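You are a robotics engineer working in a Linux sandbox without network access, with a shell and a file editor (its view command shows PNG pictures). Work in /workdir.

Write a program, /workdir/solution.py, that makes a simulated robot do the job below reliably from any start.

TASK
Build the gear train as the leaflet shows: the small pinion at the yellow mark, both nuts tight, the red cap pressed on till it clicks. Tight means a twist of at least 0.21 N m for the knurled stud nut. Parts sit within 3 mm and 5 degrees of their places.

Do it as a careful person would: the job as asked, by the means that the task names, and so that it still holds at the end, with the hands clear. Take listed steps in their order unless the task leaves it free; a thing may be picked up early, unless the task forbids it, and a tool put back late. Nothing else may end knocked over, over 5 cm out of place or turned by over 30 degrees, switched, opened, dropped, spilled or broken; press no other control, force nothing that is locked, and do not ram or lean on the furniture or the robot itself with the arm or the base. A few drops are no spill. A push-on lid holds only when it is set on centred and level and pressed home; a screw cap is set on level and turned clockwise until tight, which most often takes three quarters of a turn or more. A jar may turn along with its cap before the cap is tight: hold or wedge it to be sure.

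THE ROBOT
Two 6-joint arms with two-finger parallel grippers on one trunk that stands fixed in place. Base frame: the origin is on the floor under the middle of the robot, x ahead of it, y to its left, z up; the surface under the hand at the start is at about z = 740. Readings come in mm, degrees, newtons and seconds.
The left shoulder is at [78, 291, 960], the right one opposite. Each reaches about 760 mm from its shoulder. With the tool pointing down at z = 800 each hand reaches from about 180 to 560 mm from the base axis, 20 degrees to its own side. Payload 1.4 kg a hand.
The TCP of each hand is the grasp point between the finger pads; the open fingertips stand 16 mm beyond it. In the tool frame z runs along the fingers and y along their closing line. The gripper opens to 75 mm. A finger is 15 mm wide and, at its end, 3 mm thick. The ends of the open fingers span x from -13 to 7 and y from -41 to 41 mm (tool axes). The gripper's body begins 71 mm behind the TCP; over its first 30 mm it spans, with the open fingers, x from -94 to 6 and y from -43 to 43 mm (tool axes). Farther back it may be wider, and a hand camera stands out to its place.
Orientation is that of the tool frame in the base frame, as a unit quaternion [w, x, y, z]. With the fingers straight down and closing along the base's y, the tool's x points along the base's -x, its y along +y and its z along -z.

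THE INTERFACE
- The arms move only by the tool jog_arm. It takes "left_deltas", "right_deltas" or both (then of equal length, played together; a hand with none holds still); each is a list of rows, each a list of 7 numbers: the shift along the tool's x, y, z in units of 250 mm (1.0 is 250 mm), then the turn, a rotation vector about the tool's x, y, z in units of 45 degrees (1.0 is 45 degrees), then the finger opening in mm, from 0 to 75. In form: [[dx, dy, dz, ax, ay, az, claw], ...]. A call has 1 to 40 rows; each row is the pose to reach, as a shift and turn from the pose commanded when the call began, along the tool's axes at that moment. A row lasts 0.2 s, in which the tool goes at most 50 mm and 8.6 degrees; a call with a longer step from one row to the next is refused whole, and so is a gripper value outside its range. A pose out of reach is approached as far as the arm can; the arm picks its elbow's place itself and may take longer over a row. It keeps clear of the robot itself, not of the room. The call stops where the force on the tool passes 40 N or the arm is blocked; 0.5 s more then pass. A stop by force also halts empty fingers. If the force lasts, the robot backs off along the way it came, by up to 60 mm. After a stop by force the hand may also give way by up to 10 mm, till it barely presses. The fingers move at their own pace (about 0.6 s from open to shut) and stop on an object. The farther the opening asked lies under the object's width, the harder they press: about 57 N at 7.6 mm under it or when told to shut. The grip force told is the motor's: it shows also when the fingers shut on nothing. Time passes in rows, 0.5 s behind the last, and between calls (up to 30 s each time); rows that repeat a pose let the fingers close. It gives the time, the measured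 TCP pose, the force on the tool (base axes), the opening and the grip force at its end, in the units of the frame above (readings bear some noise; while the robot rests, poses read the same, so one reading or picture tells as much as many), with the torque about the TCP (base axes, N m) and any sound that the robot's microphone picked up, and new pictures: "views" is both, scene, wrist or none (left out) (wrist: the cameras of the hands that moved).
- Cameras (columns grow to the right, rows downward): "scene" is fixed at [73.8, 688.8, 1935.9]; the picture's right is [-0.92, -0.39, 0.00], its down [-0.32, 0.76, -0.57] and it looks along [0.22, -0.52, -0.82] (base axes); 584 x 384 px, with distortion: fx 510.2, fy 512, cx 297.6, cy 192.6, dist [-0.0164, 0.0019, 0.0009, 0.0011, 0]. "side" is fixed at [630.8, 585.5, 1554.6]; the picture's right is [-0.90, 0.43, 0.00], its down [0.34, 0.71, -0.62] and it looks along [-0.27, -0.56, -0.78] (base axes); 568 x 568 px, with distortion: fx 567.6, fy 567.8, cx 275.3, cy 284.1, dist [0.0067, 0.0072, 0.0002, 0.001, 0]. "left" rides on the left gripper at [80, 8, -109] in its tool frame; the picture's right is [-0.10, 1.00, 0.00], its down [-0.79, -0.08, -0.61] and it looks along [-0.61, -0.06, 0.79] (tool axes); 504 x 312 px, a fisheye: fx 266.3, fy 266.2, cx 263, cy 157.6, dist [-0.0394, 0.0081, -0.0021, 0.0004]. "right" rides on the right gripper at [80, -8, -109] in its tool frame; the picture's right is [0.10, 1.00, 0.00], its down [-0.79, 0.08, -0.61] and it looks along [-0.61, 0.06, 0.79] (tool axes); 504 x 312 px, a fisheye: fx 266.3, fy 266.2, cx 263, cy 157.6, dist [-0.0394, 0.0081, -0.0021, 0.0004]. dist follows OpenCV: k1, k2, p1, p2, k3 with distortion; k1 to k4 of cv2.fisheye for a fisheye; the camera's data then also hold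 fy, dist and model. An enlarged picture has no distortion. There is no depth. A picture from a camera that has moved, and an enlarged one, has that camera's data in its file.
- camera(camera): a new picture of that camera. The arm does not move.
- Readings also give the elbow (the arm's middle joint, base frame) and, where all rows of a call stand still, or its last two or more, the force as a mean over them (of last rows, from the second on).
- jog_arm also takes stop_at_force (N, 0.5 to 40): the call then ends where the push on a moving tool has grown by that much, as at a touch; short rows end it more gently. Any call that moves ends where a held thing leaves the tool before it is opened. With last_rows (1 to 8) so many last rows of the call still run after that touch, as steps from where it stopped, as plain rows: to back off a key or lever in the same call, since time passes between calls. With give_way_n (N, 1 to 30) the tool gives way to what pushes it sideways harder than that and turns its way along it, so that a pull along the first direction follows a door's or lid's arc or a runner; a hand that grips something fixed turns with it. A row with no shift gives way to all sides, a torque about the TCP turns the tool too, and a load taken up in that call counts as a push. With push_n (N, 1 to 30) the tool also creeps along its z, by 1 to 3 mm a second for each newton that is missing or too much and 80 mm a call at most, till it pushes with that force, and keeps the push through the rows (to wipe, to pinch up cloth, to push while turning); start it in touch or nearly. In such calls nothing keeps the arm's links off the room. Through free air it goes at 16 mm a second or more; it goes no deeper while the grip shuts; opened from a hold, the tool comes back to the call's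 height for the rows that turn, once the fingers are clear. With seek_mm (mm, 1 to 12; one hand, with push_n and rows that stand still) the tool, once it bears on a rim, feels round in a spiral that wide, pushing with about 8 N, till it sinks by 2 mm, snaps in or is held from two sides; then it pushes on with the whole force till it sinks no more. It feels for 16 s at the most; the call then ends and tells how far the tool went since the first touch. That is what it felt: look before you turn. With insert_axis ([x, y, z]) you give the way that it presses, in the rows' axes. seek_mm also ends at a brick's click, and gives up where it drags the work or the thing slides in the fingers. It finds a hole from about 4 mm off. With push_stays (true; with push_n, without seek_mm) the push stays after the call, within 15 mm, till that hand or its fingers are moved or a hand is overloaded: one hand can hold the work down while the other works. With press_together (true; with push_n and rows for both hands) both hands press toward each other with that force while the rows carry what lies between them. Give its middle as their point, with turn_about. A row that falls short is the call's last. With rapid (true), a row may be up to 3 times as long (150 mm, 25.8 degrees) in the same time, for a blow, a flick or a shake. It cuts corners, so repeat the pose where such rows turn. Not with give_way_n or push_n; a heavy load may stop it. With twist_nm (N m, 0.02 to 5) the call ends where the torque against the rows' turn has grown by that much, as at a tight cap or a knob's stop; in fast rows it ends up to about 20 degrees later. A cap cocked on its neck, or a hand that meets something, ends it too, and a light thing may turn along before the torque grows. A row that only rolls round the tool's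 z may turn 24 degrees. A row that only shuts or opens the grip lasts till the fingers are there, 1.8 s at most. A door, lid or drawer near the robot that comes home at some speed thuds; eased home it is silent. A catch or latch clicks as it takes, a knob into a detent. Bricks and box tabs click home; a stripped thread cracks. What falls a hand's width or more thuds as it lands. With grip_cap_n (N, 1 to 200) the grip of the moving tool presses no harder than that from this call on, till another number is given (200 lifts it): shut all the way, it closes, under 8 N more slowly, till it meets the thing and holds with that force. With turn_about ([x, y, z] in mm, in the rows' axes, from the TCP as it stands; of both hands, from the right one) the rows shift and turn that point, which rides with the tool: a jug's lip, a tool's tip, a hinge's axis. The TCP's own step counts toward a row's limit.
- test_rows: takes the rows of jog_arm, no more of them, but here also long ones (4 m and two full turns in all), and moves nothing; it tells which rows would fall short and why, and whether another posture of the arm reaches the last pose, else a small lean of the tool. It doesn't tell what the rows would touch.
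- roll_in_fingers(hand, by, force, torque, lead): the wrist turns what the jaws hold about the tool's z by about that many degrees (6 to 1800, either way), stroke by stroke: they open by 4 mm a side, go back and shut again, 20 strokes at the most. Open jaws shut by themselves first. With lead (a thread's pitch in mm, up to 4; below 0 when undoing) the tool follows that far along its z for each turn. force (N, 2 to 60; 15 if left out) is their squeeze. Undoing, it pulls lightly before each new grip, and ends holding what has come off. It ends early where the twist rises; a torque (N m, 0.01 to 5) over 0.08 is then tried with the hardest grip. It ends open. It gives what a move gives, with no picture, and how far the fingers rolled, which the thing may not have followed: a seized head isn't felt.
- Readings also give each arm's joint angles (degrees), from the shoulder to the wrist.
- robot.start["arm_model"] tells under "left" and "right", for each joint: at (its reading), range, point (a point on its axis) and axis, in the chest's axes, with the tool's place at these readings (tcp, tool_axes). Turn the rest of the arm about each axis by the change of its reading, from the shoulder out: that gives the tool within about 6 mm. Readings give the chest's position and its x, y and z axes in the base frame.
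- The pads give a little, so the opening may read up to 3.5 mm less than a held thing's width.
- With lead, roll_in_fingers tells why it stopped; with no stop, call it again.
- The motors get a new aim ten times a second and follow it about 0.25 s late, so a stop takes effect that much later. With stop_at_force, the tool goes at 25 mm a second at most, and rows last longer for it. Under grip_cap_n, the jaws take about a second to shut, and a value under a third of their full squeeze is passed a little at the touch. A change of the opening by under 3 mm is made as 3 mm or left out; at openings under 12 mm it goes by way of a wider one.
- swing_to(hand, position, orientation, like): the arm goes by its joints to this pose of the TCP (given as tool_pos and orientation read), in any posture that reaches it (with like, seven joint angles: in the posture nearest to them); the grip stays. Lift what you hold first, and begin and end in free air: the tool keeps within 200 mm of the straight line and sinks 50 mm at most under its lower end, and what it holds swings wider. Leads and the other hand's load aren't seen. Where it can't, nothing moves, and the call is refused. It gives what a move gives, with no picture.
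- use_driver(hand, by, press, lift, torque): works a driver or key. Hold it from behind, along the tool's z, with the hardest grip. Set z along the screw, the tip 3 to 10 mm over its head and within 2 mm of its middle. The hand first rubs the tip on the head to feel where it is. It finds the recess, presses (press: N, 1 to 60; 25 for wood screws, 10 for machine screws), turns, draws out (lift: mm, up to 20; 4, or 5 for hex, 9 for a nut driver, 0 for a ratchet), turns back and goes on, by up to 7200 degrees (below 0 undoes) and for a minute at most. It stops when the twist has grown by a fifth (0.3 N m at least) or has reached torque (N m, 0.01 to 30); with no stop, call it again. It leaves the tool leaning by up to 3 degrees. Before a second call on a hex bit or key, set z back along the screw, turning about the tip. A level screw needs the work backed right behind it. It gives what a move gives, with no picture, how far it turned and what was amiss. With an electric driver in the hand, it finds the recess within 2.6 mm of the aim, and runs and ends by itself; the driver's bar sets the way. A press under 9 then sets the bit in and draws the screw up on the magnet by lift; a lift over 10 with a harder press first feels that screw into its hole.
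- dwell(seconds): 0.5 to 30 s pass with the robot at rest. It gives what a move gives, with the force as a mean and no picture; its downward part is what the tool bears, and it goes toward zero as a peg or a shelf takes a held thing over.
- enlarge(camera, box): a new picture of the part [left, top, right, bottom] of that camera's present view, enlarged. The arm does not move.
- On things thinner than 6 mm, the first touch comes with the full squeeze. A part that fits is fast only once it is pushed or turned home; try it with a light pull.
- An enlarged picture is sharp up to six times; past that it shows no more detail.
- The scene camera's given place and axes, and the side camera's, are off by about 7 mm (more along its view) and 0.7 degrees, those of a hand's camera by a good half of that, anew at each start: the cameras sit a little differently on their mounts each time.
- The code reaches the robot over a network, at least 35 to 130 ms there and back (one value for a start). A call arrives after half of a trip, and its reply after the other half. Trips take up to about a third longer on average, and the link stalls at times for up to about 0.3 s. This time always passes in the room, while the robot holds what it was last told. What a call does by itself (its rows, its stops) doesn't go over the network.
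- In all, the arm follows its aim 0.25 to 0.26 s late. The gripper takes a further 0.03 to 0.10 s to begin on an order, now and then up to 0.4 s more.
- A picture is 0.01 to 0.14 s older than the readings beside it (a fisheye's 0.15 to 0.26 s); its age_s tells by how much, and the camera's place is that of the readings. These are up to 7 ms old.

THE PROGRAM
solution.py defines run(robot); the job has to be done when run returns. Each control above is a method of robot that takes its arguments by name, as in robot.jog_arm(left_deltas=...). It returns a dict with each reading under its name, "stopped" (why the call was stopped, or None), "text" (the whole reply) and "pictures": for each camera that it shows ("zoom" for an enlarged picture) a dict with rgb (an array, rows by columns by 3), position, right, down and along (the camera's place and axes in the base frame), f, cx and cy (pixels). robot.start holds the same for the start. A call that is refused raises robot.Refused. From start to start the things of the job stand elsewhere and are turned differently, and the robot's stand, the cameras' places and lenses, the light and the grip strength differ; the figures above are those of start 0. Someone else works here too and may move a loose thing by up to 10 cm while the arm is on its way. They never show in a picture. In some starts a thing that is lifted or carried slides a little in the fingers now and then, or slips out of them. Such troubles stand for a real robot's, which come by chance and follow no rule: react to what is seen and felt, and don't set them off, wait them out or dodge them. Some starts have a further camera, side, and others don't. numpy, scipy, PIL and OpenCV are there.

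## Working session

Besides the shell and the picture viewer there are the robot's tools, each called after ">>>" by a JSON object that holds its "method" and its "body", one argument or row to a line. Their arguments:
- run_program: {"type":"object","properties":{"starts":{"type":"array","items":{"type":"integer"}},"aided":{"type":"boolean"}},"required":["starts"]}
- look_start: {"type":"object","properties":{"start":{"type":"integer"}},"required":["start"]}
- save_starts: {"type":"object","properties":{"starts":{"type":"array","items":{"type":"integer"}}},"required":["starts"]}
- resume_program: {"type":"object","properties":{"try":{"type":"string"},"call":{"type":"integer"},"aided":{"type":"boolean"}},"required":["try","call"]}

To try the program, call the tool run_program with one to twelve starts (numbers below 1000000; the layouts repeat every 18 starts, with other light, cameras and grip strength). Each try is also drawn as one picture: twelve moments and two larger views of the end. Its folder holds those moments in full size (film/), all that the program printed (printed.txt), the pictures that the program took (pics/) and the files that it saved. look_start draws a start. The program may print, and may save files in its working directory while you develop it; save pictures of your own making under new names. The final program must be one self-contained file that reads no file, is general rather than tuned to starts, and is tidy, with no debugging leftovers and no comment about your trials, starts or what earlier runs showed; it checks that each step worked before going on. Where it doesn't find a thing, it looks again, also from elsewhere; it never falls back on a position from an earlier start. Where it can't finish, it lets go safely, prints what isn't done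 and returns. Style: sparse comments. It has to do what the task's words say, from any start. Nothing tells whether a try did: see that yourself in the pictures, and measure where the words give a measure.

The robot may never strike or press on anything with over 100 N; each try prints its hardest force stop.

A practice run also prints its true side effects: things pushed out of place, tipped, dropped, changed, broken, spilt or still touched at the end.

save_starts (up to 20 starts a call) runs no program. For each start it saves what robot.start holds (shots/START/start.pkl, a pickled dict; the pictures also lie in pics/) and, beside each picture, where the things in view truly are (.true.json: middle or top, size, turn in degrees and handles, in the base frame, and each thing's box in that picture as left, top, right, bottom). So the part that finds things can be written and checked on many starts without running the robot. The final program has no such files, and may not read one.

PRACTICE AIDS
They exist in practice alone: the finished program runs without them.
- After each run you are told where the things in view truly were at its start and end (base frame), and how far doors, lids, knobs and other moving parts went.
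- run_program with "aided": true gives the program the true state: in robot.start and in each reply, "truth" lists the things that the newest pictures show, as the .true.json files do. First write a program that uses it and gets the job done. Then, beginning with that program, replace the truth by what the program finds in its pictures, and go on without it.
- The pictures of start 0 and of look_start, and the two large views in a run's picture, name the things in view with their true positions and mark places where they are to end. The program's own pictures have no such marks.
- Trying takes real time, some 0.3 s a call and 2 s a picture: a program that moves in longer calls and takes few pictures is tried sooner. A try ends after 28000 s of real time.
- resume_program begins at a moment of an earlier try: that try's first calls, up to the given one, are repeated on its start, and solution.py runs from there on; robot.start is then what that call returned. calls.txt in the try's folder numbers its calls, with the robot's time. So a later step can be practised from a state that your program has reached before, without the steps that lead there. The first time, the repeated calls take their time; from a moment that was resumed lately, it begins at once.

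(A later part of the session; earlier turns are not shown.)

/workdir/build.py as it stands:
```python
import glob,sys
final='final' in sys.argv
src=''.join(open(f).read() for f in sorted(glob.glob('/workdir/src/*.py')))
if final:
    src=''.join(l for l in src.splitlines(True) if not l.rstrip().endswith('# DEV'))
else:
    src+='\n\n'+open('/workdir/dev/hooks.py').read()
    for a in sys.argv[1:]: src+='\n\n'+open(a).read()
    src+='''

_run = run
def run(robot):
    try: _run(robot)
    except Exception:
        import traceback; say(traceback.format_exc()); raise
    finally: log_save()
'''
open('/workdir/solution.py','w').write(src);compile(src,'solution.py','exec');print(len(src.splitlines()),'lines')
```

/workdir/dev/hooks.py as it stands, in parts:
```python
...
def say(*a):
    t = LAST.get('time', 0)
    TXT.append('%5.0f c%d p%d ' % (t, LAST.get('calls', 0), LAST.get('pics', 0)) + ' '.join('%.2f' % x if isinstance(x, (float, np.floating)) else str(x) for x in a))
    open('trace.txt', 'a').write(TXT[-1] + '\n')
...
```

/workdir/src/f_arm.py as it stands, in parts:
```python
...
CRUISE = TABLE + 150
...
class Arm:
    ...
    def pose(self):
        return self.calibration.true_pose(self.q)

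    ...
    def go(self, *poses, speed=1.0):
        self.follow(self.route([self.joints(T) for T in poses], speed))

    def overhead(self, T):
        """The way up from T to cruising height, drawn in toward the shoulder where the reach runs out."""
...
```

```bash
cd /workdir && cat src/h_bench.py src/i_job.py
```

```text
# ---------------------------------------------------------------- what lies on the table

STEPS = [("bush", 1, 0), ("bush", 0, 0), ("bush", -1, 0), ("pinion", 1, 4), ("short spacer", -1, 4),
         ("double gear", 0, 4), ("long spacer", 1, 16), ("brass gear", -1, 17), ("tie bar", 0, 42),
         ("nut", 1, 52), ("nut", -1, 52), ("cap", 0, 52)]
GREY, DARK = ((-0.7, 9), (-9, -0.03), (0.06, 9)), ((-9, -0.1), (-9, 0.01), (0.02, 9))
TINTS = {"bush": ((-9, 9), (0.0, 0.4), (-9, 0.1)), "pinion": GREY, "double gear": GREY, "nut": GREY,
         "short spacer": DARK, "long spacer": DARK, "brass gear": ((-0.5, 9), (-0.15, 0.07), (-9, 0.04)),
         "tie bar": ((-0.5, 9), (0.06, 0.6), (-9, 0.04)), "cap": ((-9, 9), (0.35, 9), (-9, 9))}


def looks_like(view, name, T):
    colour = tint(view, SHAPES[name], T)
    return all(low < c < high for c, (low, high) in zip(colour, TINTS[name]))


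def best_turn(views, fit, sigma, hiders, about):
    """The double gear's two wheels repeat only every 90 degrees; this tries the turns in between."""
    tries = (Fit(views, fit.shape, fit.pose @ frame(R=rot(2, k * 10 * DEG)), sigma, [0.8, 0.5], hiders, about) for k in range(9))
    return max(tries, key=lambda f: f.support)


class Part:
    def __init__(self, name, pose, score=0.0):
        self.name, self.kind, self.shape, self.pose, self.score = name, KINDS[name], SHAPES[name], pose, score

    @property
    def place(self):
        return self.pose[:3, 3]

    def covers(self, other):
        x, y, _ = apply(inv(self.pose), other.place)
        if isinstance(self.shape, Bar):
            return np.hypot(max(abs(x) - 54, 0), y) < 22
        return np.hypot(x, y) < self.shape.radius + 10


class Bench:
    """The two arms and all that they have seen. Fitted parts have their poses in the plate's frame."""

    def __init__(self, robot):
        self.arms = [Arm(robot, "left"), Arm(robot, "right")]
        self.plate, self.loose, self.fitted = None, [], []

    def blocks(self, without=None):
        blocks = [PLATFORM] + [b for p in self.loose if p is not without for b in blocks_of(p.kind, p.pose)]
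        if self.plate is not None:
            blocks.append(block(self.plate, Plate.half, 0, Plate.level))
            blocks += [block(self.plate @ frame([0, 52 * k, 0]), (0, 0), 5, Plate.level + top) for k, top in Plate.studs.items()]
            blocks += [b for p in self.fitted if p is not without for b in blocks_of(p.kind, self.plate @ p.pose)]
        return blocks

    def leaflet(self):
        """The room behind the plate in which the leaflet's slanting stand may be, as steps."""
        front = (330 if self.plate is None else self.plate[0, 3]) + 150
        return [block(frame([front + d + 200, 0, 0]), (200, 450), 0, TABLE + 2 * (d + 30)) for d in range(0, 150, 30)]

    def on_plate(self, plate, without=None):
        return [(p.shape, plate @ p.pose) for p in self.fitted if p is not without]

    def park(self, arm):
        rest = frame([300, 400 * arm.side, 950], tool_axes(0, 10 * DEG))
        if norm(arm.pose[:3, 3] - rest[:3, 3]) > 30:
            arm.go(*arm.way_to(rest), rest)

    def use(self, arm):
        self.park(self.arms[arm is self.arms[0]])
        arm.resync()

    def look(self, arm, spot, distance, radius, yaw=0.0, slant=10):
        T = viewpoint(arm, spot, distance, self.blocks() + self.leaflet(), yaw * DEG, slant)
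        if T is None:
            return None
        self.use(arm)
        arm.settle(T)
        return arm.view(spot, radius)

    def find_cameras(self):
        for arm in self.arms:
            for k in range(4):
                mount, support = fit_fingers(arm.picture(0, -0.1, 0.4), arm.mount, arm.opening)
                say("fingers", arm.name, support, mount[:3, 3] - arm.mount[:3, 3])  # DEV
                if support > 0.8:
                    arm.mount = mount
                    break
                self.look(arm, np.array([300 + 50 * k, 300 * arm.side, TABLE]), 260, 100)

    def sight_plate(self, arm, view):
        """Fits the plate, wherever it lies in the picture, and adds that to the arm's calibration."""
        patch = green_patch(view)
        if patch is None or patch[2] < 9000:
            return False
        guesses = [frame(patch[0], rot(2, patch[1] + a * DEG)) for a in (-90, 90)]
        fit = max((fit_plate([view], T, self.fitted, [arm.fingers], arm.pose, 18) for T in guesses), key=lambda f: f.support)
        log_fit("plate", fit.pose, support=fit.support)  # DEV
        say("plate", arm.name, fit.support, fit.count, fit.pose[:3, 3], turn_of(fit.pose) / DEG)  # DEV
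        if fit.support < 0.55 or fit.count < 120:
            return False
        arm.calibration.add(arm.q, inv(arm.pose) @ fit.pose, fit.information)
        self.plate = calibrate([a.calibration for a in self.arms], fit.pose)
        return True

    def find_plate(self):
        for x, y, side in ((400, 0, 0), (400, 0, 1), (330, 150, 0), (330, -150, 1), (520, 100, 0), (520, -100, 1)):
            arm = self.arms[side]
            view = self.look(arm, np.array([x, y, Plate.level]), 380, 300)
            patch = view and green_patch(view)
            if patch and patch[2] > 5000:
                view = self.look(arm, patch[0], 320, 170)
                if view and self.sight_plate(arm, view):
                    return
        raise Setback("the green plate was not found")

    def calibrate_arms(self):
        for arm in self.arms:
            for yaw, slant, distance in ((-40, 15, 290), (40, 15, 290), (0, 40, 260), (0, 10, 260),
                                         (-20, 30, 320), (20, 30, 320), (0, 25, 360), (60, 25, 300), (-60, 25, 300)):
                if len(arm.calibration.sightings) < 4 + (arm is self.arms[0]):
                    view = self.look(arm, self.plate[:3, 3], distance, 160, yaw, slant)
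                    view and self.sight_plate(arm, view)
            say("calibrated", arm.name, len(arm.calibration.sightings), arm.calibration.x[:6], self.plate[:2, 3], heading(self.plate[:, 0]) / DEG)  # DEV

    def wanted(self):
        names = [name for name, _, _ in STEPS[len(self.fitted):]]
        return {name: names.count(name) for name in names}

    def spot_parts(self, arm, view, names):
        found = []
        for score, name, T in parts_in(view, [arm.fingers], names):
            part = Part(name, T, score)
            off_plate = (np.abs(apply(inv(self.plate), part.place)[:2]) > np.add(Plate.half, 5)).any()
            if off_plate and looks_like(view, name, T) and not any(f.name == name and f.covers(part) for f in found):
                found.append(part)
        return found

    def sort_out(self, found):
        """Keeps the best sighting at each place, large parts first, and no more of a kind than are wanted."""
        kept, wanted = [], self.wanted()
        for part in sorted(found, key=lambda p: -p.score - 0.1 * (p.shape.radius > 30 and p.score > 0.135)):
            if part.score > 0.11 and wanted.get(part.name) and not any(p.covers(part) or part.covers(p) for p in kept):
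                kept.append(part)
                wanted[part.name] -= 1
        self.loose = kept
        return not any(wanted.values())

    def survey(self, shift=0.0):
        found = []
        rows = np.linspace(260, self.plate[0, 3] + 170, 3)
        for arm in self.arms[::-1]:
            for x, y in [(x, 120) for x in rows] + [(x, 370) for x in rows[::-1]]:
                view = self.look(arm, np.array([x + shift, (y + shift) * arm.side, TABLE]), 290, 190)
                if view:
                    found += self.spot_parts(arm, view, self.wanted())
        complete = self.sort_out(found)
        log_survey(self, found)  # DEV
        return complete

    def find_again(self, part):
        """Looks for a part that is no longer where it was, first round that place and then everywhere."""
        others = [p for p in self.loose if p is not part]
        arm = self.arms[int(part.place[1] < 0)]
        self.loose = others
        for shift in ((0, 0), (0, 90), (0, -90)):
            view = self.look(arm, np.array([*(part.place[:2] + shift), TABLE]), 260, 170)
            found = self.spot_parts(arm, view, [part.name]) if view else []
            found = [f for f in found if f.score > 0.14 and not any(p.covers(f) for p in others)]
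            if found:
                say("found again", part.name, found[0].score, found[0].place - part.place)  # DEV
                self.loose.append(found[0])
                return
        self.survey()


# ---------------------------------------------------------------- handling

def gap(kind, extra):
    return min(kind.width + extra, 75.0)


def upright(T):
    return frame(T[:3, 3], rot(2, heading(T[:, 0])))


class Job(Bench):
    def grasp_options(self, arm, part, at, tilt, opening, blocks, yaws=None):
        """Costs and tool poses for holding the part where it stands at 'at'."""
        if yaws is None:
            yaws = bearing(arm, at[:, 3]) + np.arange(-90, 91, 11.25) * DEG
            if part.name in ("pinion", "double gear"):
                yaws += wrap(heading(at[:, 0]) + 11.25 * DEG - yaws, 22.5 * DEG)
        skin = hand_points(arm.side, opening)
        poses = [frame(at[:3, 3]) @ grasp(part.kind, yaw, tilt) for yaw in yaws]
        rise = 55 if at[2, 3] < Plate.level - 10 else Plate.level + 90 - at[2, 3]
        return min(((pose_cost(arm, T, skin, blocks, rise=rise), T) for T in poses), key=lambda o: o[0])

    def plan(self, part, goal, tilts=range(0, 35, 5)):
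        """The easiest way to carry a part to a goal pose: cost, arm, and the tool's poses at both ends."""
        blocks, best = self.blocks(part), (np.inf,)
        for arm in self.arms:
            for tilt in tilts:
                for flip in (0, np.pi) if part.name == "tie bar" else (None,):
                    yaws = [None if flip is None else [heading(T[:, 0]) + flip] for T in (part.pose, goal)]
                    cost, pick = self.grasp_options(arm, part, part.pose, tilt * DEG, gap(part.kind, 22), blocks, yaws[0])
                    if cost < best[0]:
                        more, place = self.grasp_options(arm, part, goal, tilt * DEG, gap(part.kind, 10), blocks, yaws[1])
                        best = min(best, (cost + 1.5 * more + ((tilt - 15) / 12) ** 2, arm, pick, place), key=lambda b: b[0])
        return best

    def fit_standing(self, view, name, guess, hiders, reach):
        """Fits an upright part near a guess; gives the sweep's score and the fit."""
        shape, yaw = SHAPES[name], heading(guess[:, 0])
        yaws = [yaw + a * DEG + f for a in range(-6, 7, 2) for f in (0, np.pi)] if name == "tie bar" else turns(shape, yaw)
        score, T, shift = sweep(view, shape, [frame(guess[:3, 3] + UP * dz, rot(2, a)) for a in yaws for dz in (-3, 0, 3)], reach, hiders)
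        T = slide(view, T, shift, UP, UP * shape.height * 0.7)
        sigma = [0.7, 0.7, 10 if shape.period else 0.01, 20, 20, 2.5]
        prior = frame([*T[:2, 3], guess[2, 3]], T[:3, :3])
        fit = Fit([view], shape, T, sigma, [2, 1.2, 0.8, 0.5][name != "tie bar":], hiders, prior=prior)
        return score, best_turn([view], fit, sigma, hiders, frame(fit.pose[:3, 3])) if name == "double gear" else fit

    def see_loose(self, arm, part):
        view = arm.view(part.place + UP * part.shape.height / 2, part.shape.radius + 28)
        hiders = [arm.fingers] + [(p.shape, p.pose) for p in self.loose if p is not part and norm(p.place - part.place) < 100]
        score, fit = self.fit_standing(view, part.name, frame([*part.place[:2], TABLE], upright(part.pose)[:3, :3]), hiders, 16)
        log_fit(part.name, fit.pose, score=score, support=fit.support, what="loose")  # DEV
        say("loose", part.name, score, fit.support, (fit.pose - part.pose)[:3, 3], fit.pose[2, 3] - TABLE, tint(view, part.shape, fit.pose)[:3])  # DEV
        if score < 0.12 or fit.support < 0.45 or not looks_like(view, part.name, fit.pose):
            raise Setback(f"the {part.name} is not where it was seen")
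        return upright(fit.pose)

    def pick(self, arm, part, T):
        """Takes a loose part; gives its pose in the hand."""
        self.use(arm)
        arm.claw, rise = gap(part.kind, 22), 52 - part.kind.clear
        for _ in range(3):
            arm.settle(raised(T, rise))
            before, part.pose = part.pose, self.see_loose(arm, part)
            spin = wrap(heading(part.pose[:, 0]) - heading(before[:, 0]), {"tie bar": np.pi, "pinion": 22.5 * DEG, "double gear": 22.5 * DEG}.get(part.name, 1e-9))
            T = frame(part.place, rot(2, spin)) @ inv(frame(before[:3, 3])) @ T
            if norm(part.place - before[:3, 3]) < 10:
                break
        if norm((raised(T, rise) - arm.pose)[:2, 3]) > 1.0 or abs(spin) > 2 * DEG:
            arm.settle(raised(T, rise))
        arm.lower([raised(T, rise * s) for s in (0.9, 0.72, 0.5, 0.3, 0.15, 0.05, 0, 0)])
        say("at grasp", twist(inv(T) @ arm.pose)[3:], arm.force)  # DEV
        held = inv(arm.pose) @ part.pose
        arm.grip(0, part.kind.squeeze)
        say("gripped", arm.opening, arm.reply[arm.name + "_grasp_force"])  # DEV
        if abs(arm.opening - part.kind.width) > 5:
            raise Setback(f"the {part.name} was missed")
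        held[1, 3] = 0
        return held

    def see_held(self, arm, part, held):
        """Measures anew how the part lies in the hand; gives that pose and the picture."""
        shape, guess, tool = part.shape, arm.pose @ held, arm.pose
        view = arm.view(apply(guess, UP * (shape.height / 2 - 4)), max(shape.radius, shape.height / 2) + 14)
        hiders = [arm.fingers]
        spins = turns(shape) if shape.pitch else np.zeros(1)
        poses = [moved(guess, tool[:3, 2] * d) @ frame(R=rot(2, a)) for a in wrap(spins, shape.pitch or 1) for d in (-2, 0, 2)]
        score, T, shift = sweep(view, shape, poses, 8, hiders)
        T = slide(view, T, shift, view.camera[:3, 2], UP * shape.height * 0.6)
        about = frame(apply(T, UP * shape.height / 2), np.c_[np.cross(tool[:3, 1], T[:3, 2]), tool[:3, 1], T[:3, 2]])
        about[:3, :3] = Rotation.from_matrix(about[:3, :3]).as_matrix()
        sigma = [0.7, 2.5, 8 if shape.pitch else 1.5 if shape.period else 0.01, 4, 2, 4]
        fit = Fit([view], shape, T, sigma, [2, 1.2, 0.8, 0.5, 0.4], hiders, about)
        new = inv(tool) @ fit.pose
        log_fit(part.name, fit.pose, score=score, support=fit.support, what="held")  # DEV
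        say("held", part.name, score, fit.support, (new - held)[:3, 3], turn_of(new @ inv(held)) / DEG, arm.opening)  # DEV
        if score < 0.1 or fit.support < 0.4:
            raise Setback(f"the {part.name} does not lie in the hand as it should")
        return new, view

    def see_plate(self, arm, hiders=(), close=(), guess=None):
        """The plate's pose as this hand sees it from here."""
        guess = self.plate if guess is None else guess
        view = arm.view(apply(guess, UP * 10), 135)
        fit = fit_plate([view, *close], guess, self.fitted, [arm.fingers, *hiders], arm.pose, 8)
        log_fit("plate", fit.pose, back=1 + len(close), support=fit.support)  # DEV
        say("plate", fit.support, fit.count, (fit.pose - guess)[:3, 3], turn_of(fit.pose @ inv(guess)) / DEG)  # DEV
        if fit.support < 0.45 or fit.count < 60:
            raise Setback("the plate is not where it was seen")
        return fit.pose

    def line_up(self, arm, part, held, seat, T, hover):
        """Brings the held part to hover over its seat; gives the seat as this hand sees it, and the hold."""
        plate = self.plate
        if part.name != "tie bar":
            seat = frame(seat[:3, 3], upright(inv(plate) @ T @ held)[:3, :3])
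        for attempt in range(5):
            target = plate @ raised(seat, hover) @ inv(held)
            arm.settle(target)
            if abs(arm.opening - part.kind.width) > 5:
                raise Setback(f"the {part.name} slipped out of the hand")
            before, (held, close) = held, self.see_held(arm, part, held)
            if part.name != "tie bar":
                seat = seat @ frame(R=upright(inv(before) @ held)[:3, :3])
            plate = self.see_plate(arm, [(part.shape, arm.pose @ held)], [close], plate)
            off = inv(plate @ seat) @ arm.pose @ held
            say("off", off[:3, 3] - UP * hover, off[:2, 2] / DEG, heading(off[:, 0]) / DEG, "miss", twist(inv(target) @ arm.pose)[3:], arm.lag / DEG)  # DEV
            error = norm(off[:2, 3]) + (52 * abs(heading(off[:, 0])) if part.name == "tie bar" else 0)
            if error < 0.6 + 0.2 * attempt and lean(off) < 1.5 * DEG:
                break
        return plate @ seat, held

    def slide_on(self, arm, part, seat, held, stages):
        """Lowers the held part in stages of (aim, height it must get under), wriggling where it is held up."""
        def tool(height, shift=(0, 0), spin=0.0):
            return seat @ frame([*shift, height], rot(2, spin)) @ inv(held)

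        def height():
            off = inv(seat) @ arm.pose @ held
            say("   at", off[:3, 3], off[:2, 2] / DEG, arm.force)  # DEV
            return off[2, 3]

        last = height()
        for aim, limit in stages:
            arm.lower([tool(h) for h in np.linspace(last, aim, 2 + int((last - aim) / 4))[1:]] + [tool(aim)])
            last = aim
            for size in (3.5, 6.0, None):
                if height() < limit:
                    break
                if size is None:
                    return False
                say("WRIGGLE", part.name, aim, size)  # DEV
                t = np.linspace(0, 1, 27)
                radius, spin = size * np.interp(t, [0, 0.1, 0.9, 1], [0.3, 0.5, 1, 0]), np.sin(4 * np.pi * t) * size * DEG
                arm.lower([tool(aim - 3, r * np.array([np.cos(a), np.sin(a)]), s * (1.4 if part.shape.pitch else 0.5))
                           for r, a, s in zip(radius, 6 * np.pi * t, spin)] + [tool(aim)])
        return True

    def let_go(self, arm, part):
        arm.lower([arm.pose] * 2)
        arm.grip(gap(part.kind, 10))
        here = arm.pose
        arm.follow([arm.joints(raised(here, h)) - arm.lag * (APPROACH * [0, 1, 1, 1, 0, 0] != 0) + arm.lag * [1, 0, 0, 0, 1, 1] for h in (3, 8, 16, 28, 40, 50, 55)])

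    def free_spots(self, part):
        """Poses on the bare table within easy reach, nearest first."""
        blocks, size = self.blocks(part), part.shape.radius
        places = [np.array([x, y, TABLE]) for x in np.arange(250, min(self.plate[0, 3] + 130, 540) - size, 30) for y in range(-420, 421, 30)]
        places = [p for p in [part.place] + places if clearance(p[None] - UP * 100, blocks) > size + 22]
        places.sort(key=lambda p: norm(p - part.place) + 2 * abs(min(norm((p - shoulder(s))[:2]) for s in (-1, 1)) - 380))
        yaws = np.array([-90, 90, -120, 120, -60, 60]) * DEG if part.name == "tie bar" else [heading(part.pose[:, 0])]
        return [frame(p, rot(2, a)) for p in places[:25] for a in yaws]

    def staging(self, part, goal):
        """A plan to put a part down where it can be taken as the goal requires."""
        best, origin = (np.inf,), part.pose
        for k, spot in enumerate(self.free_spots(part)):
            first = self.plan(part, spot, range(0, 55, 5))
            if np.isfinite(first[0]):
                part.pose = spot
                best = min(best, (first[0] + 2 * self.plan(part, goal)[0], *first[1:], spot), key=lambda b: b[0])
                part.pose = origin
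            if np.isfinite(best[0]) and k >= 5:
                break
        return best
```

```bash
cd /workdir && cat dev/x2.py dev/hooks.py dev/lib.py dev/show.py dev/t24.py dev/x1.py; ls runs | tail -30; ls runs/015_start23; ls shots | head -30
```

```text
def quick(robot):
    b = Job(robot); truth = robot.start['truth']
    LOG.append(dict(kind='start', truth=truth))
    b.find_cameras(); b.find_plate(); b.calibrate_arms()
    C = [t['centre'] for t in truth if 'quad' in t['name']][0]; G = frame([*b.plate[:2, 3], 0], b.plate[:3, :3]) @ inv(frame([*C[:2], 0]))
    b.loose = [Part(NAME[t['name']], G @ frame([*t['centre'][:2], TABLE], rot(2, t['yaw'] * DEG))) for t in truth if t['name'] in NAME]
    return b

def screw_test(b, arm, part, seat, held):
    def tool(h, spin): return seat @ frame([0, 0, h], rot(2, spin * DEG)) @ inv(held)
    def state(tag):
        off = inv(seat) @ arm.pose @ held; tq = arm.reply[arm.name + '_torque']
        say('   nut', tag, off[:3, 3], 'spin %.1f' % (heading(off[:, 0]) / DEG), 'tq', tq, 'f', arm.force, 'j7lag %.2f' % ((inverse(arm.side, arm.command) - arm.q)[5] / DEG), arm.opening, arm.reply[arm.name + '_grasp_force']); return off[2, 3], tq[2]
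    for h in (15, 12, 9, 6, 3): arm.lower([tool(h, 0)] * 2); z, _ = state('down %d' % h)
    at = 0; tight = 0
    for k in range(40):
        for to in ((-45,) if k == 0 else (0, -45)):
            n = int(abs(to - at) / 6) + 1
            arm.lower([tool(z - 5, a) for a in np.linspace(at, to, n + 1)[1:]] + [tool(z - 5, to)]); at = to
            z, tq = state('stroke %d' % k)
            if abs(tq) > 0.15: tight += 1
        if tight >= 2: break
        arm.lower([tool(z, at)] * 2); arm.grip(38)
        arm.lower([tool(z, a) for a in np.linspace(at, 45, 15)[1:]] + [tool(z, 45)]); at = 45
        arm.grip(0, 12); z, _ = state('regrip')
    print('nut strokes', k, z, tq)

def run(robot):
    b = quick(robot)
    for name, stud, z in STEPS:
        seat = frame([0, 52 * stud, z], rot(2, -90 * DEG))
        top = Plate.studs[stud] - z if name != 'tie bar' else 66 - z
        for attempt in range(6):
            opts = [(b.plan(p, b.plate @ seat), p) for p in b.loose if p.name == name]
            if not opts: print('lost', name); return
            pl, part = min(opts, key=lambda o: o[0][0])
            try:
                if not np.isfinite(pl[0]):
                    cost, arm, pick, place, spot = b.staging(part, b.plate @ seat); say('STAGE', name, arm.name, spot[:2, 3])
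                    held = b.pick(arm, part, pick)
                    goal = spot if name == 'tie bar' else upright(place @ held); goal[2, 3] = TABLE
                    arm.settle(raised(goal, 30) @ inv(held)); arm.lower([raised(goal, h) @ inv(held) for h in (26, 20, 14, 8, 3, -1, -5, -5)])
                    part.pose = upright(arm.pose @ held); b.let_go(arm, part); continue
                cost, arm, pick, place = pl
                say('PLAN', name, cost, arm.name, np.degrees(arm.joints(pick)), np.degrees(arm.joints(place)), np.arccos(-pick[2, 2]) / DEG)
                held = b.pick(arm, part, pick)
                S, held = b.line_up(arm, part, held, seat, place, top + 5); break
            except Setback as e:
                say('SETBACK', e, arm.pose[:3, 3] - part.place); print(name, str(e)[:60], (arm.pose[:3, 3] - part.place).round()); arm.grip(75); arm.go(*arm.overhead(arm.pose), *[arm.pose] * (arm.pose[2, 3] > CRUISE - 6)); b.find_again(part)
        b.loose.remove(part)
        edges = {'bush': [top], 'tie bar': [top], 'double gear': [38, 12], 'nut': [], 'cap': []}.get(name, [42 - z])
        if name == 'nut': screw_test(b, arm, part, S, held); ok = True
        elif name == 'cap':
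            for h in (10, 7, 4, 1, -3, -8, -14, -20, -26, -32, -40, -48):
                arm.lower([raised(S, h) @ inv(held)] * 2); say('  cap', h, (inv(S) @ arm.pose @ held)[:3, 3], arm.force)
                if 'click' in arm.reply['text']: print('click at', h); break
        else: ok = b.slide_on(arm, part, S, held, [(e - 10, e - 3.5) for e in edges] + [(-6, 1.8)])
        arm.lower([arm.pose] * 2)
        try:
            held2, close = b.see_held(arm, part, held); plate2 = b.see_plate(arm, [(part.shape, arm.pose @ held2)], [close], S @ inv(frame(seat[:3, 3], rot(2, heading(S[:, 0]) - heading(b.plate[:, 0]) if name != 'tie bar' else -90 * DEG))))
            off = inv(plate2 @ frame(seat[:3, 3])) @ arm.pose @ held2; fw = rot(2, heading(-arm.pose[:, 0])); say('SEATED', name, fw.T @ off[:3, 3], fw.T @ off[:3, 2] / DEG)
        except Setback as e: say('SETBACK', e); off = inv(b.plate) @ S
        b.let_go(arm, part)
        part.pose = frame(seat[:3, 3], upright(off)[:3, :3]); b.fitted.append(part)
        if not ok: print('stuck', name); break
import pickle
np.set_printoptions(precision=2, suppress=True, linewidth=200)
LOG, TXT = [], []
def say(*a):
    t = LAST.get('time', 0)
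    TXT.append('%5.0f c%d p%d ' % (t, LAST.get('calls', 0), LAST.get('pics', 0)) + ' '.join('%.2f' % x if isinstance(x, (float, np.floating)) else str(x) for x in a))
    open('trace.txt', 'a').write(TXT[-1] + '\n')
LAST = {}
def log_move(arm, options):
    r = arm.reply; LAST['time'] = r['time']; LAST['calls'] = LAST.get('calls', 0) + 1
    extra = [l for l in r['text'].split('\n') if l.strip() and not l.startswith(('time', 'left_', 'right_', 'chest', 'left joints', 'right joints', 'truth'))]
    LOG.append(dict(kind='move', arm=arm.name, time=r['time'], q=arm.q, command=arm.command, claw=arm.claw, opening=arm.opening, force=arm.force, torque=r[arm.name + '_torque'], grasp=r[arm.name + '_grasp_force'], extra=extra, options=options, stopped=r['stopped']))
    if r['stopped'] or extra: say('  reply', arm.name, r['stopped'], [e[:250] for e in extra])
def log_picture(arm, reply):
    p = dict(reply['pictures']['zoom']); p['rgb'] = cv2.imencode('.png', p['rgb'])[1]; LAST['pics'] = LAST.get('pics', 0) + 1; LAST['calls'] = LAST.get('calls', 0) + 1
    LAST['truth'] = reply.get('truth')
    LOG.append(dict(kind='zoom', n=LAST['pics'], arm=arm.name, time=LAST.get('time'), pic=p, q=arm.q, tool=arm.pose, mount=arm.mount, opening=arm.opening, truth=reply.get('truth'), fits=[]))
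def log_fit(name, T, hiders=(), back=1, **more):
    Z = [e for e in LOG if e['kind'] == 'zoom']
    for e in Z[-back:]: e['fits'].append((name, T, more))
def log_save(): pickle.dump(LOG, open('log.pkl', 'wb'))
NAME = {'bronze gear bush': 'bush', 'small pinion': 'pinion', 'short spacer': 'short spacer', 'long spacer': 'long spacer', 'double gear': 'double gear', 'brass gear': 'brass gear', 'orange tie bar': 'tie bar', 'knurled stud nut': 'nut', 'red dust cap': 'cap'}
def log_survey(bench, found):
    LOG.append(dict(kind='survey', found=[(p.name, p.pose, p.score) for p in found], kept=[(p.name, p.pose, p.score) for p in bench.loose], plate=bench.plate))
    say('survey', len(bench.loose), ' '.join('%s %.0f,%.0f %.2f;' % (p.name, *p.place[:2], p.score) for p in bench.loose))
import sys;sys.path.insert(0,'/workdir/dev')
import glob,time,pickle
for _f in sorted(glob.glob('/workdir/src/*.py')): exec(compile(open(_f).read(),_f,'exec'))
from data import load,RUNS
from sheet import sheet
np.set_printoptions(precision=2,suppress=True,linewidth=170)
def camT(pic):
    M=np.c_[pic['right'],pic['down'],pic['along']];U,_,V=np.linalg.svd(M);return frame(pic['position'],U@V)
def nominal_mount(side):
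    M=np.c_[[-0.1*side,1,0],[-0.79,-0.08*side,-0.61],[-0.61,-0.06*side,0.79]];U,_,V=np.linalg.svd(M);return frame([80,8*side,-109],U@V)
def draw(view,items,k=1.,gamma=.7,reach=None,im=None):
    if im is None: im=cv2.resize((255*(view.rgb/255.)**gamma).astype(np.uint8),None,fx=k,fy=k,interpolation=cv2.INTER_CUBIC)
    for shape,T,hiders in items:
        E=seen_edges(view,shape,T,hiders)
        if not len(E): continue
        u,n=in_picture(view,E,T);m,_,good=find_edges(view,E,T,reach or .5);r=np.abs(((u-m)*n).sum(1));sc=view.pixels_per_mm(apply(T,E[:,:3]))
        for p,g,e,s in zip((u+.5)*k-.5,good,r,sc):
            cv2.circle(im,tuple(int(v*16) for v in p),16,(255,0,0) if not g else (0,255,255) if e<max(.9,.25*s) else (255,0,255),-1,cv2.LINE_AA,4)
    return im
NAME={'bronze gear bush':'bush','small pinion':'pinion','short spacer':'short spacer','long spacer':'long spacer','double gear':'double gear','brass gear':'brass gear','orange tie bar':'tie bar','knurled stud nut':'nut','red dust cap':'cap'}
def runs(n): return sorted(glob.glob('/workdir/runs/%03d_start*'%n))
def raw(run): return pickle.load(open(run+'/log.pkl','rb'))
def view_of(e):
    p=dict(e['pic'])
    if p['rgb'].ndim<3: p['rgb']=cv2.imdecode(p['rgb'],1)
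    return View(p,e['tool']@e['mount'])
def say(*a): pass
def log_fit(*a,**k): pass
class FakeArm:
    def __init__(s,e,views): s.pose=e['tool'];s.opening=e['opening'];s.views=list(views);s.fingers=(Fingers(s.opening),s.pose)
    def view(s,*a): return view_of(s.views.pop(0))
from lib import *
run=sys.argv[1];L=raw(run if '/' in run else '/workdir/runs/'+run);Z={e['n']:e for e in L if e['kind']=='zoom'}
ims=[];ns=[int(a) for a in sys.argv[2:] if a.isdigit()]
for n in ns:
    e=Z[n];v=view_of(e);items=[(Plate() if f[0]=='plate' else SHAPES[f[0]],f[1]) for f in e['fits']]
    ims.append(draw(v,[] if 'raw' in sys.argv else [(s,T,[(Fingers(e['opening']),e['tool'])]+[i for i in items if i[0] is not s]) for s,T in items],1.25 if len(ns)<7 else .9))
sheet(ims,'/workdir/pics/a.png',3 if len(ns)<7 else 4,labels=ns)
from lib import *
import json
def bench(k):
    class R: start=pickle.load(open(f'/workdir/shots/{k}/start.pkl','rb'))
    b=Job(R);seen={}
    for f in glob.glob(f'shots/{k}/pics/*.true.json'):
        for t in json.load(open(f))['things']: seen[t['name'],tuple(t['centre'])]=t
    th=list(seen.values());C=[t['centre'] for t in th if 'quad' in t['name']][0];b.plate=frame([*C[:2],Plate.level])
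    b.loose=[Part(NAME[t['name']],frame([*t['centre'][:2],TABLE],rot(2,t['yaw']*DEG))) for t in th if t['name'] in NAME];return b
if __name__=='__main__':
  for k in range(int(sys.argv[1]),18,2):
    b=bench(k);out=[];t0=time.time()
    for name,stud,z in STEPS:
        seat=frame([0,52*stud,z],rot(2,-90*DEG));opts=[(b.plan(p,b.plate@seat),p) for p in b.loose if p.name==name]
        if not opts: out.append('?');b.fitted.append(Part(name,seat));continue
        pl,part=min(opts,key=lambda o:o[0][0]);s=''
        if not np.isfinite(pl[0]):
            st=b.staging(part,b.plate@seat)
            if np.isfinite(st[0]): s='[%s%.0f]'%(st[1].name[0],np.arccos(-st[2][2,2])/DEG);part.pose=st[4];pl=b.plan(part,b.plate@seat)
        out.append(s+('%s%.0f:%.0f'%(pl[1].name[0],np.arccos(-pl[2][2,2])/DEG,pl[0]) if np.isfinite(pl[0]) else 'NONE'))
        b.loose.remove(part);part.pose=seat;b.fitted.append(part)
    print(k,b.plate[:2,3],' '.join(out),'%.0fs'%(time.time()-t0))
def run(robot):
    b = Bench(robot)
    LOG.append(dict(kind='start', truth=robot.start.get('truth')))
    b.find_cameras(); b.find_plate(); b.calibrate_arms(); ok = b.survey()
    print(ok, LAST.get('time'), LAST['pics'])
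    LOG.append(dict(kind='state', x=[a.calibration.x for a in b.arms], mount=[a.mount for a in b.arms], plate=b.plate, lag=[a.lag for a in b.arms], command=[a.command for a in b.arms], loose=[(p.name, p.pose, p.score) for p in b.loose]))
010_start26
010_start27
010_start29
010_start30
010_start31
011_start20
011_start23
011_start31
012_start18
012_start19
012_start20
012_start21
012_start22
012_start23
012_start26
012_start29
013_start19
013_start23
013_start25
013_start30
014_start19
014_start23
014_start25
014_start30
015_start19
015_start23
015_start31
015_start32
015_start33
015_start35
calls.txt
film
film.png
log.pkl
pics
printed.txt
solution.py
trace.txt
0
1
10
11
12
13
14
15
16
17
2
3
4
5
6
7
8
9
```

View /workdir/start0/pics/000_side.png

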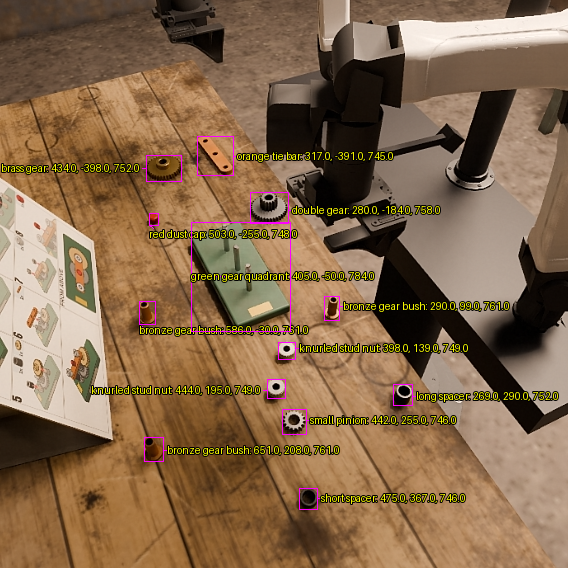

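```bash
cd /workdir && python - <<'E'
s=open('dev/x2.py').read()
s=s.replace("arm.go(*arm.overhead(arm.pose), *[arm.pose] * (arm.pose[2, 3] > CRUISE - 6))","arm.go(*(arm.overhead(arm.pose) or [arm.pose]))")
open('dev/x2.py','w').write(s)
s=open('build.py').read()
s=s.replace("import traceback; say(traceback.format_exc()); raise","import traceback; say(traceback.format_exc()); print('CRASH', traceback.format_exc()[-300:])")
open('build.py','w').write(s)
E
python build.py dev/x2.py; cat runs/015_start23/trace.txt | cut -c1-200 | tail -40
```

```text
1354 lines
  375 c200 p82    at [-0.19 -0.23 23.12] [ 0.21 -0.04] [-1.2 -0.2  3.5]
  375 c200 p82 WRIGGLE brass gear 15 3.50
  381 c201 p82    at [ 1.56 -0.42 23.03] [-0.58  0.61] [-1.5 -0.9  2.3]
  381 c201 p82 WRIGGLE brass gear 15 6.00
  388 c202 p82    at [-1.73 -0.61  7.63] [0.22 0.16] [-1.2 -1.  -4.3]
  390 c203 p82    at [-1.14 -0.4  -1.35] [0.38 0.22] [-1.   0.3  3.3]
  390 c205 p83 held brass gear 0.22 0.86 [-0.01 -0.01  0.2 ] [-0.09 -0.54 -0.69] 28.80
  390 c206 p84 plate 0.53 348 [-0.77  1.61 -1.15] [ 0.64 -0.33  0.05]
  390 c206 p84 SEATED brass gear [-2.17 -1.8   0.64] [ 0.66  0.17 57.29]
  395 c209 p84 PLAN tie bar 4.74 right [ 27.    48.96  84.67  28.99  -7.93 -23.21] [ 46.27  33.25  95.93  35.83 -11.61 -39.72] 15.00
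  400 c211 p85 loose tie bar 0.30 0.92 [ 0.2  -0.31 -0.63] -0.63 [ 0.22  0.17 -0.29]
  405 c213 p85 at grasp [-1.8  -0.75 -2.21] [ 0.2  1.  -0.3]
  408 c214 p85 gripped 27.90 30.30
  410 c215 p85   reply right stopped in row 7 (right hand): the held thing left the tool; the commanded pose is now the measured one ['stopped in row 7 (right hand): the held thing left the tool; the 
  410 c215 p85 SETBACK stopped in row 7 (right hand): the held thing left the tool; the commanded pose is now the measured one [ -5.12  -2.91 135.26]
  412 c216 p85 Traceback (most recent call last):
  File "solution.py", line 1328, in run
    S, held = b.line_up(arm, part, held, seat, place, top + 5); break
              ~~~~~~~~~^^^^^^^^^^^^^^^^^^^^^^^^^^^^^^^^^^^^^^^
  File "solution.py", line 1186, in line_up
    arm.settle(target)
    ~~~~~~~~~~^^^^^^^^
  File "solution.py", line 760, in settle
    self.follow(path)
    ~~~~~~~~~~~^^^^^^
  File "solution.py", line 704, in follow
    raise Setback(self.reply["stopped"] or "a pose was out of reach")
<run_path>.Setback: stopped in row 7 (right hand): the held thing left the tool; the commanded pose is now the measured one

During handling of the above exception, another exception occurred:

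Traceback (most recent call last):
  File "solution.py", line 1351, in run
    try: _run(robot)
         ~~~~^^^^^^^
  File "solution.py", line 1330, in run
    say('SETBACK', e, arm.pose[:3, 3] - part.place); print(name, str(e)[:60], (arm.pose[:3, 3] - part.place).round()); arm.grip(75); arm.go(*arm.overhead(arm.pose), *[arm.pose] * (arm.pose[2, 3] > CRU
                                                                                                                                                                      ~~~~~~~~~~~^~~~~~~~~~~~~~~~~~~~~~~
TypeError: can't multiply sequence by non-int of type 'numpy.bool'
```

>>> {"method": "run_program", "body": {
  "starts": [19,31,35,22],
  "aided": true
}}

```text
start 19: the program ran to its end; ended at 596 s after 316 calls; force stops 0; side effects: none; picture: runs/016_start19/film.png
truly, at the start (base frame, mm): bronze gear bush middle [243.0, 338.0, 761.0], turned -56.0 degrees; bronze gear bush middle [254.0, 77.0, 761.0], turned -40.0 degrees; bronze gear bush middle [253.0, 285.0, 761.0], turned 18.0 degrees; small pinion middle [338.0, 226.0, 746.0], turned 132.0 degrees; short spacer middle [450.0, 16.0, 746.0], turned -11.0 degrees; long spacer middle [461.0, 121.0, 752.0], turned 171.0 degrees; double gear middle [294.0, -203.0, 758.0], turned -141.0 degrees; brass gear middle [291.0, -344.0, 752.0], turned -7.0 degrees; orange tie bar middle [398.0, -276.0, 745.0], turned -87.0 degrees; knurled stud nut middle [507.0, 161.0, 749.0], turned -91.0 degrees; knurled stud nut middle [416.0, 237.0, 749.0], turned 2.0 degrees; red dust cap middle [471.0, -198.0, 748.0], turned -13.0 degrees; green gear quadrant middle [355.0, 0.0, 784.0], turned -90.0 degrees
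truly, at the end (base frame, mm): bronze gear bush middle [355.0, -52.0, 783.0], turned -167.0 degrees; bronze gear bush middle [355.0, 52.0, 783.0], turned -26.0 degrees; bronze gear bush middle [355.0, 0.0, 783.0], turned 22.0 degrees; small pinion middle [355.0, 52.0, 772.0], turned 132.0 degrees; short spacer middle [355.0, -52.0, 772.0], turned -15.0 degrees; long spacer middle [355.0, 52.0, 790.0], turned -167.0 degrees; double gear middle [355.0, 0.0, 784.0], turned -133.0 degrees; brass gear middle [355.0, -52.0, 791.0], turned 74.0 degrees; orange tie bar middle [356.0, 0.0, 809.0], turned -90.0 degrees; knurled stud nut middle [507.0, 161.0, 749.0], turned -91.0 degrees; knurled stud nut middle [355.0, 52.0, 829.0], turned 26.0 degrees; red dust cap middle [471.0, -198.0, 748.0], turned -13.0 degrees; green gear quadrant middle [355.0, 0.0, 784.0], turned -90.0 degrees; leaflet middle [600.0, -97.0, 873.0], turned -90.0 degrees
long spacer stopped in row 11 (left hand): the held thing left the tool; [-57. -31. 139.]
CRASH w([inverse(self.side, self.command)] * 3, [claw] * 3, **options)
    ~~~~~~~~~~~^^^^^^^^^^^^^^^^^^^^^^^^^^^^^^^^^^^^^^^^^^^^^^^^^^^^^^^^^^^^^^^
  File "solution.py", line 704, in follow
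    raise Setback(self.reply["stopped"] or "a pose was out of reach")
<run_path>.Setback: a pose was out of reach

start 31: the program ran to its end; ended at 263 s after 123 calls; force stops 0; side effects: none; picture: runs/016_start31/film.png
truly, at the start (base frame, mm): bronze gear bush middle [460.0, 288.0, 761.0], turned 150.0 degrees; bronze gear bush middle [253.0, 132.0, 761.0], turned 161.0 degrees; bronze gear bush middle [224.0, 203.0, 761.0], turned 115.0 degrees; small pinion middle [343.0, 291.0, 746.0], turned 161.0 degrees; short spacer middle [450.0, 234.0, 746.0], turned 137.0 degrees; long spacer middle [435.0, 375.0, 752.0], turned -13.0 degrees; double gear middle [318.0, -107.0, 758.0], turned 176.0 degrees; brass gear middle [279.0, -222.0, 752.0], turned -58.0 degrees; orange tie bar middle [493.0, -36.0, 745.0], turned -79.0 degrees; knurled stud nut middle [532.0, 236.0, 749.0], turned 9.0 degrees; knurled stud nut middle [562.0, 358.0, 749.0], turned -108.0 degrees; red dust cap middle [407.0, -118.0, 748.0], turned -2.0 degrees; green gear quadrant middle [355.0, 100.0, 784.0], turned -90.0 degrees; leaflet middle [699.0, 80.0, 873.0], turned -98.0 degrees
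truly, at the end (base frame, mm): bronze gear bush middle [456.0, 345.0, 751.0], turned 179.0 degrees; bronze gear bush middle [355.0, 152.0, 783.0], turned -143.0 degrees; bronze gear bush middle [355.0, 100.0, 783.0], turned 157.0 degrees; small pinion middle [343.0, 291.0, 746.0], turned 161.0 degrees; short spacer middle [450.0, 234.0, 746.0], turned 137.0 degrees; long spacer middle [435.0, 375.0, 752.0], turned -13.0 degrees; double gear middle [318.0, -107.0, 758.0], turned 176.0 degrees; brass gear middle [279.0, -222.0, 752.0], turned -58.0 degrees; orange tie bar middle [493.0, -36.0, 745.0], turned -79.0 degrees; knurled stud nut middle [532.0, 236.0, 749.0], turned 9.0 degrees; knurled stud nut middle [562.0, 358.0, 749.0], turned -108.0 degrees; red dust cap middle [407.0, -118.0, 748.0], turned -2.0 degrees; green gear quadrant middle [355.0, 100.0, 784.0], turned -90.0 degrees; leaflet middle [699.0, 80.0, 873.0], turned -98.0 degrees
bush stopped in row 8 (left hand): the held thing left the tool;  [-11.  -5. 143.]
bush the bush is not where it was seen [-1.  4. 68.]
lost bush

start 35: the program ran to its end; ended at 439 s after 230 calls; force stops 0; side effects: none; picture: runs/016_start35/film.png
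truly, at the start (base frame, mm): bronze gear bush middle [310.0, 22.0, 761.0], turned 69.0 degrees; bronze gear bush middle [527.0, -17.0, 761.0], turned 179.0 degrees; bronze gear bush middle [576.0, 86.0, 761.0], turned 155.0 degrees; small pinion middle [350.0, 179.0, 746.0], turned -146.0 degrees; short spacer middle [539.0, 289.0, 746.0], turned -29.0 degrees; long spacer middle [568.0, 171.0, 752.0], turned 44.0 degrees; double gear middle [360.0, -180.0, 758.0], turned 95.0 degrees; brass gear middle [307.0, -304.0, 752.0], turned 106.0 degrees; orange tie bar middle [485.0, -372.0, 745.0], turned -121.0 degrees; knurled stud nut middle [553.0, 33.0, 749.0], turned -164.0 degrees; knurled stud nut middle [516.0, 189.0, 749.0], turned 21.0 degrees; red dust cap middle [512.0, -232.0, 748.0], turned 34.0 degrees; green gear quadrant middle [405.0, 0.0, 784.0], turned -90.0 degrees
truly, at the end (base frame, mm): bronze gear bush middle [405.0, -52.0, 783.0], turned 51.0 degrees; bronze gear bush middle [405.0, 0.0, 783.0], turned -171.0 degrees; bronze gear bush middle [405.0, 52.0, 783.0], turned 142.0 degrees; small pinion middle [405.0, 52.0, 772.0], turned 179.0 degrees; short spacer middle [405.0, -52.0, 772.0], turned -74.0 degrees; long spacer middle [405.0, 53.0, 790.0], turned 22.0 degrees; double gear middle [405.0, 0.0, 784.0], turned 135.0 degrees; brass gear middle [406.0, -49.0, 816.0], turned 134.0 degrees; orange tie bar middle [485.0, -372.0, 745.0], turned -121.0 degrees; knurled stud nut middle [553.0, 33.0, 749.0], turned -164.0 degrees; knurled stud nut middle [516.0, 189.0, 749.0], turned 21.0 degrees; red dust cap middle [512.0, -232.0, 748.0], turned 34.0 degrees; green gear quadrant middle [405.0, 0.0, 784.0], turned -90.0 degrees;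 leaflet middle [727.0, -114.0, 873.0], turned -92.0 degrees
bush stopped in row 6 (right hand): the held thing left the tool; [ -4.  -6. 133.]
stuck brass gear

start 22: the program ran to its end; ended at 858 s after 410 calls; force stops 0; side effects: gear tie is still touched; gear nut1 is still touched; picture: runs/016_start22/film.png
truly, at the start (base frame, mm): bronze gear bush middle [594.0, 261.0, 761.0], turned 93.0 degrees; bronze gear bush middle [312.0, -21.0, 761.0], turned -85.0 degrees; bronze gear bush middle [302.0, 179.0, 761.0], turned -141.0 degrees; small pinion middle [528.0, 64.0, 746.0], turned 143.0 degrees; short spacer middle [256.0, 232.0, 746.0], turned 6.0 degrees; long spacer middle [507.0, 276.0, 752.0], turned -58.0 degrees; double gear middle [335.0, -245.0, 758.0], turned -66.0 degrees; brass gear middle [414.0, -373.0, 752.0], turned -173.0 degrees; orange tie bar middle [556.0, -382.0, 745.0], turned -153.0 degrees; knurled stud nut middle [596.0, 17.0, 749.0], turned -129.0 degrees; knurled stud nut middle [511.0, 128.0, 749.0], turned 104.0 degrees; red dust cap middle [566.0, -171.0, 748.0], turned -19.0 degrees; green gear quadrant middle [405.0, -50.0, 784.0], turned -90.0 degrees
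truly, at the end (base frame, mm): bronze gear bush middle [406.0, 1.0, 783.0], turned 80.0 degrees; bronze gear bush middle [406.0, -103.0, 783.0], turned -111.0 degrees; bronze gear bush middle [407.0, -51.0, 783.0], turned -148.0 degrees; small pinion middle [406.0, 1.0, 772.0], turned 170.0 degrees; short spacer middle [406.0, -103.0, 772.0], turned 28.0 degrees; long spacer middle [406.0, 1.0, 790.0], turned -41.0 degrees; double gear middle [407.0, -51.0, 784.0], turned -8.0 degrees; brass gear middle [406.0, -103.0, 791.0], turned 36.0 degrees; orange tie bar middle [407.0, -51.0, 809.0], turned -90.0 degrees; knurled stud nut middle [596.0, 17.0, 749.0], turned -129.0 degrees; knurled stud nut middle [406.0, 1.0, 823.0], turned 64.0 degrees; red dust cap middle [566.0, -171.0, 748.0], turned -19.0 degrees; green gear quadrant middle [406.0, -51.0, 784.0], turned -90.0 degrees; leaflet middle [743.0, 0.0, 873.0], turned -94.0 degrees
nut strokes 27 -47.76836723860225 0.28
CRASH ~~~^^^^^^^^^^^^^^^^^^^^^^^^^^^^^^^^^^^^^^^^^^^^
    return self._answer()
           ~~~~~~~~~~~~^^
Refused: row 1 steps farther than a row can; nothing moved
```

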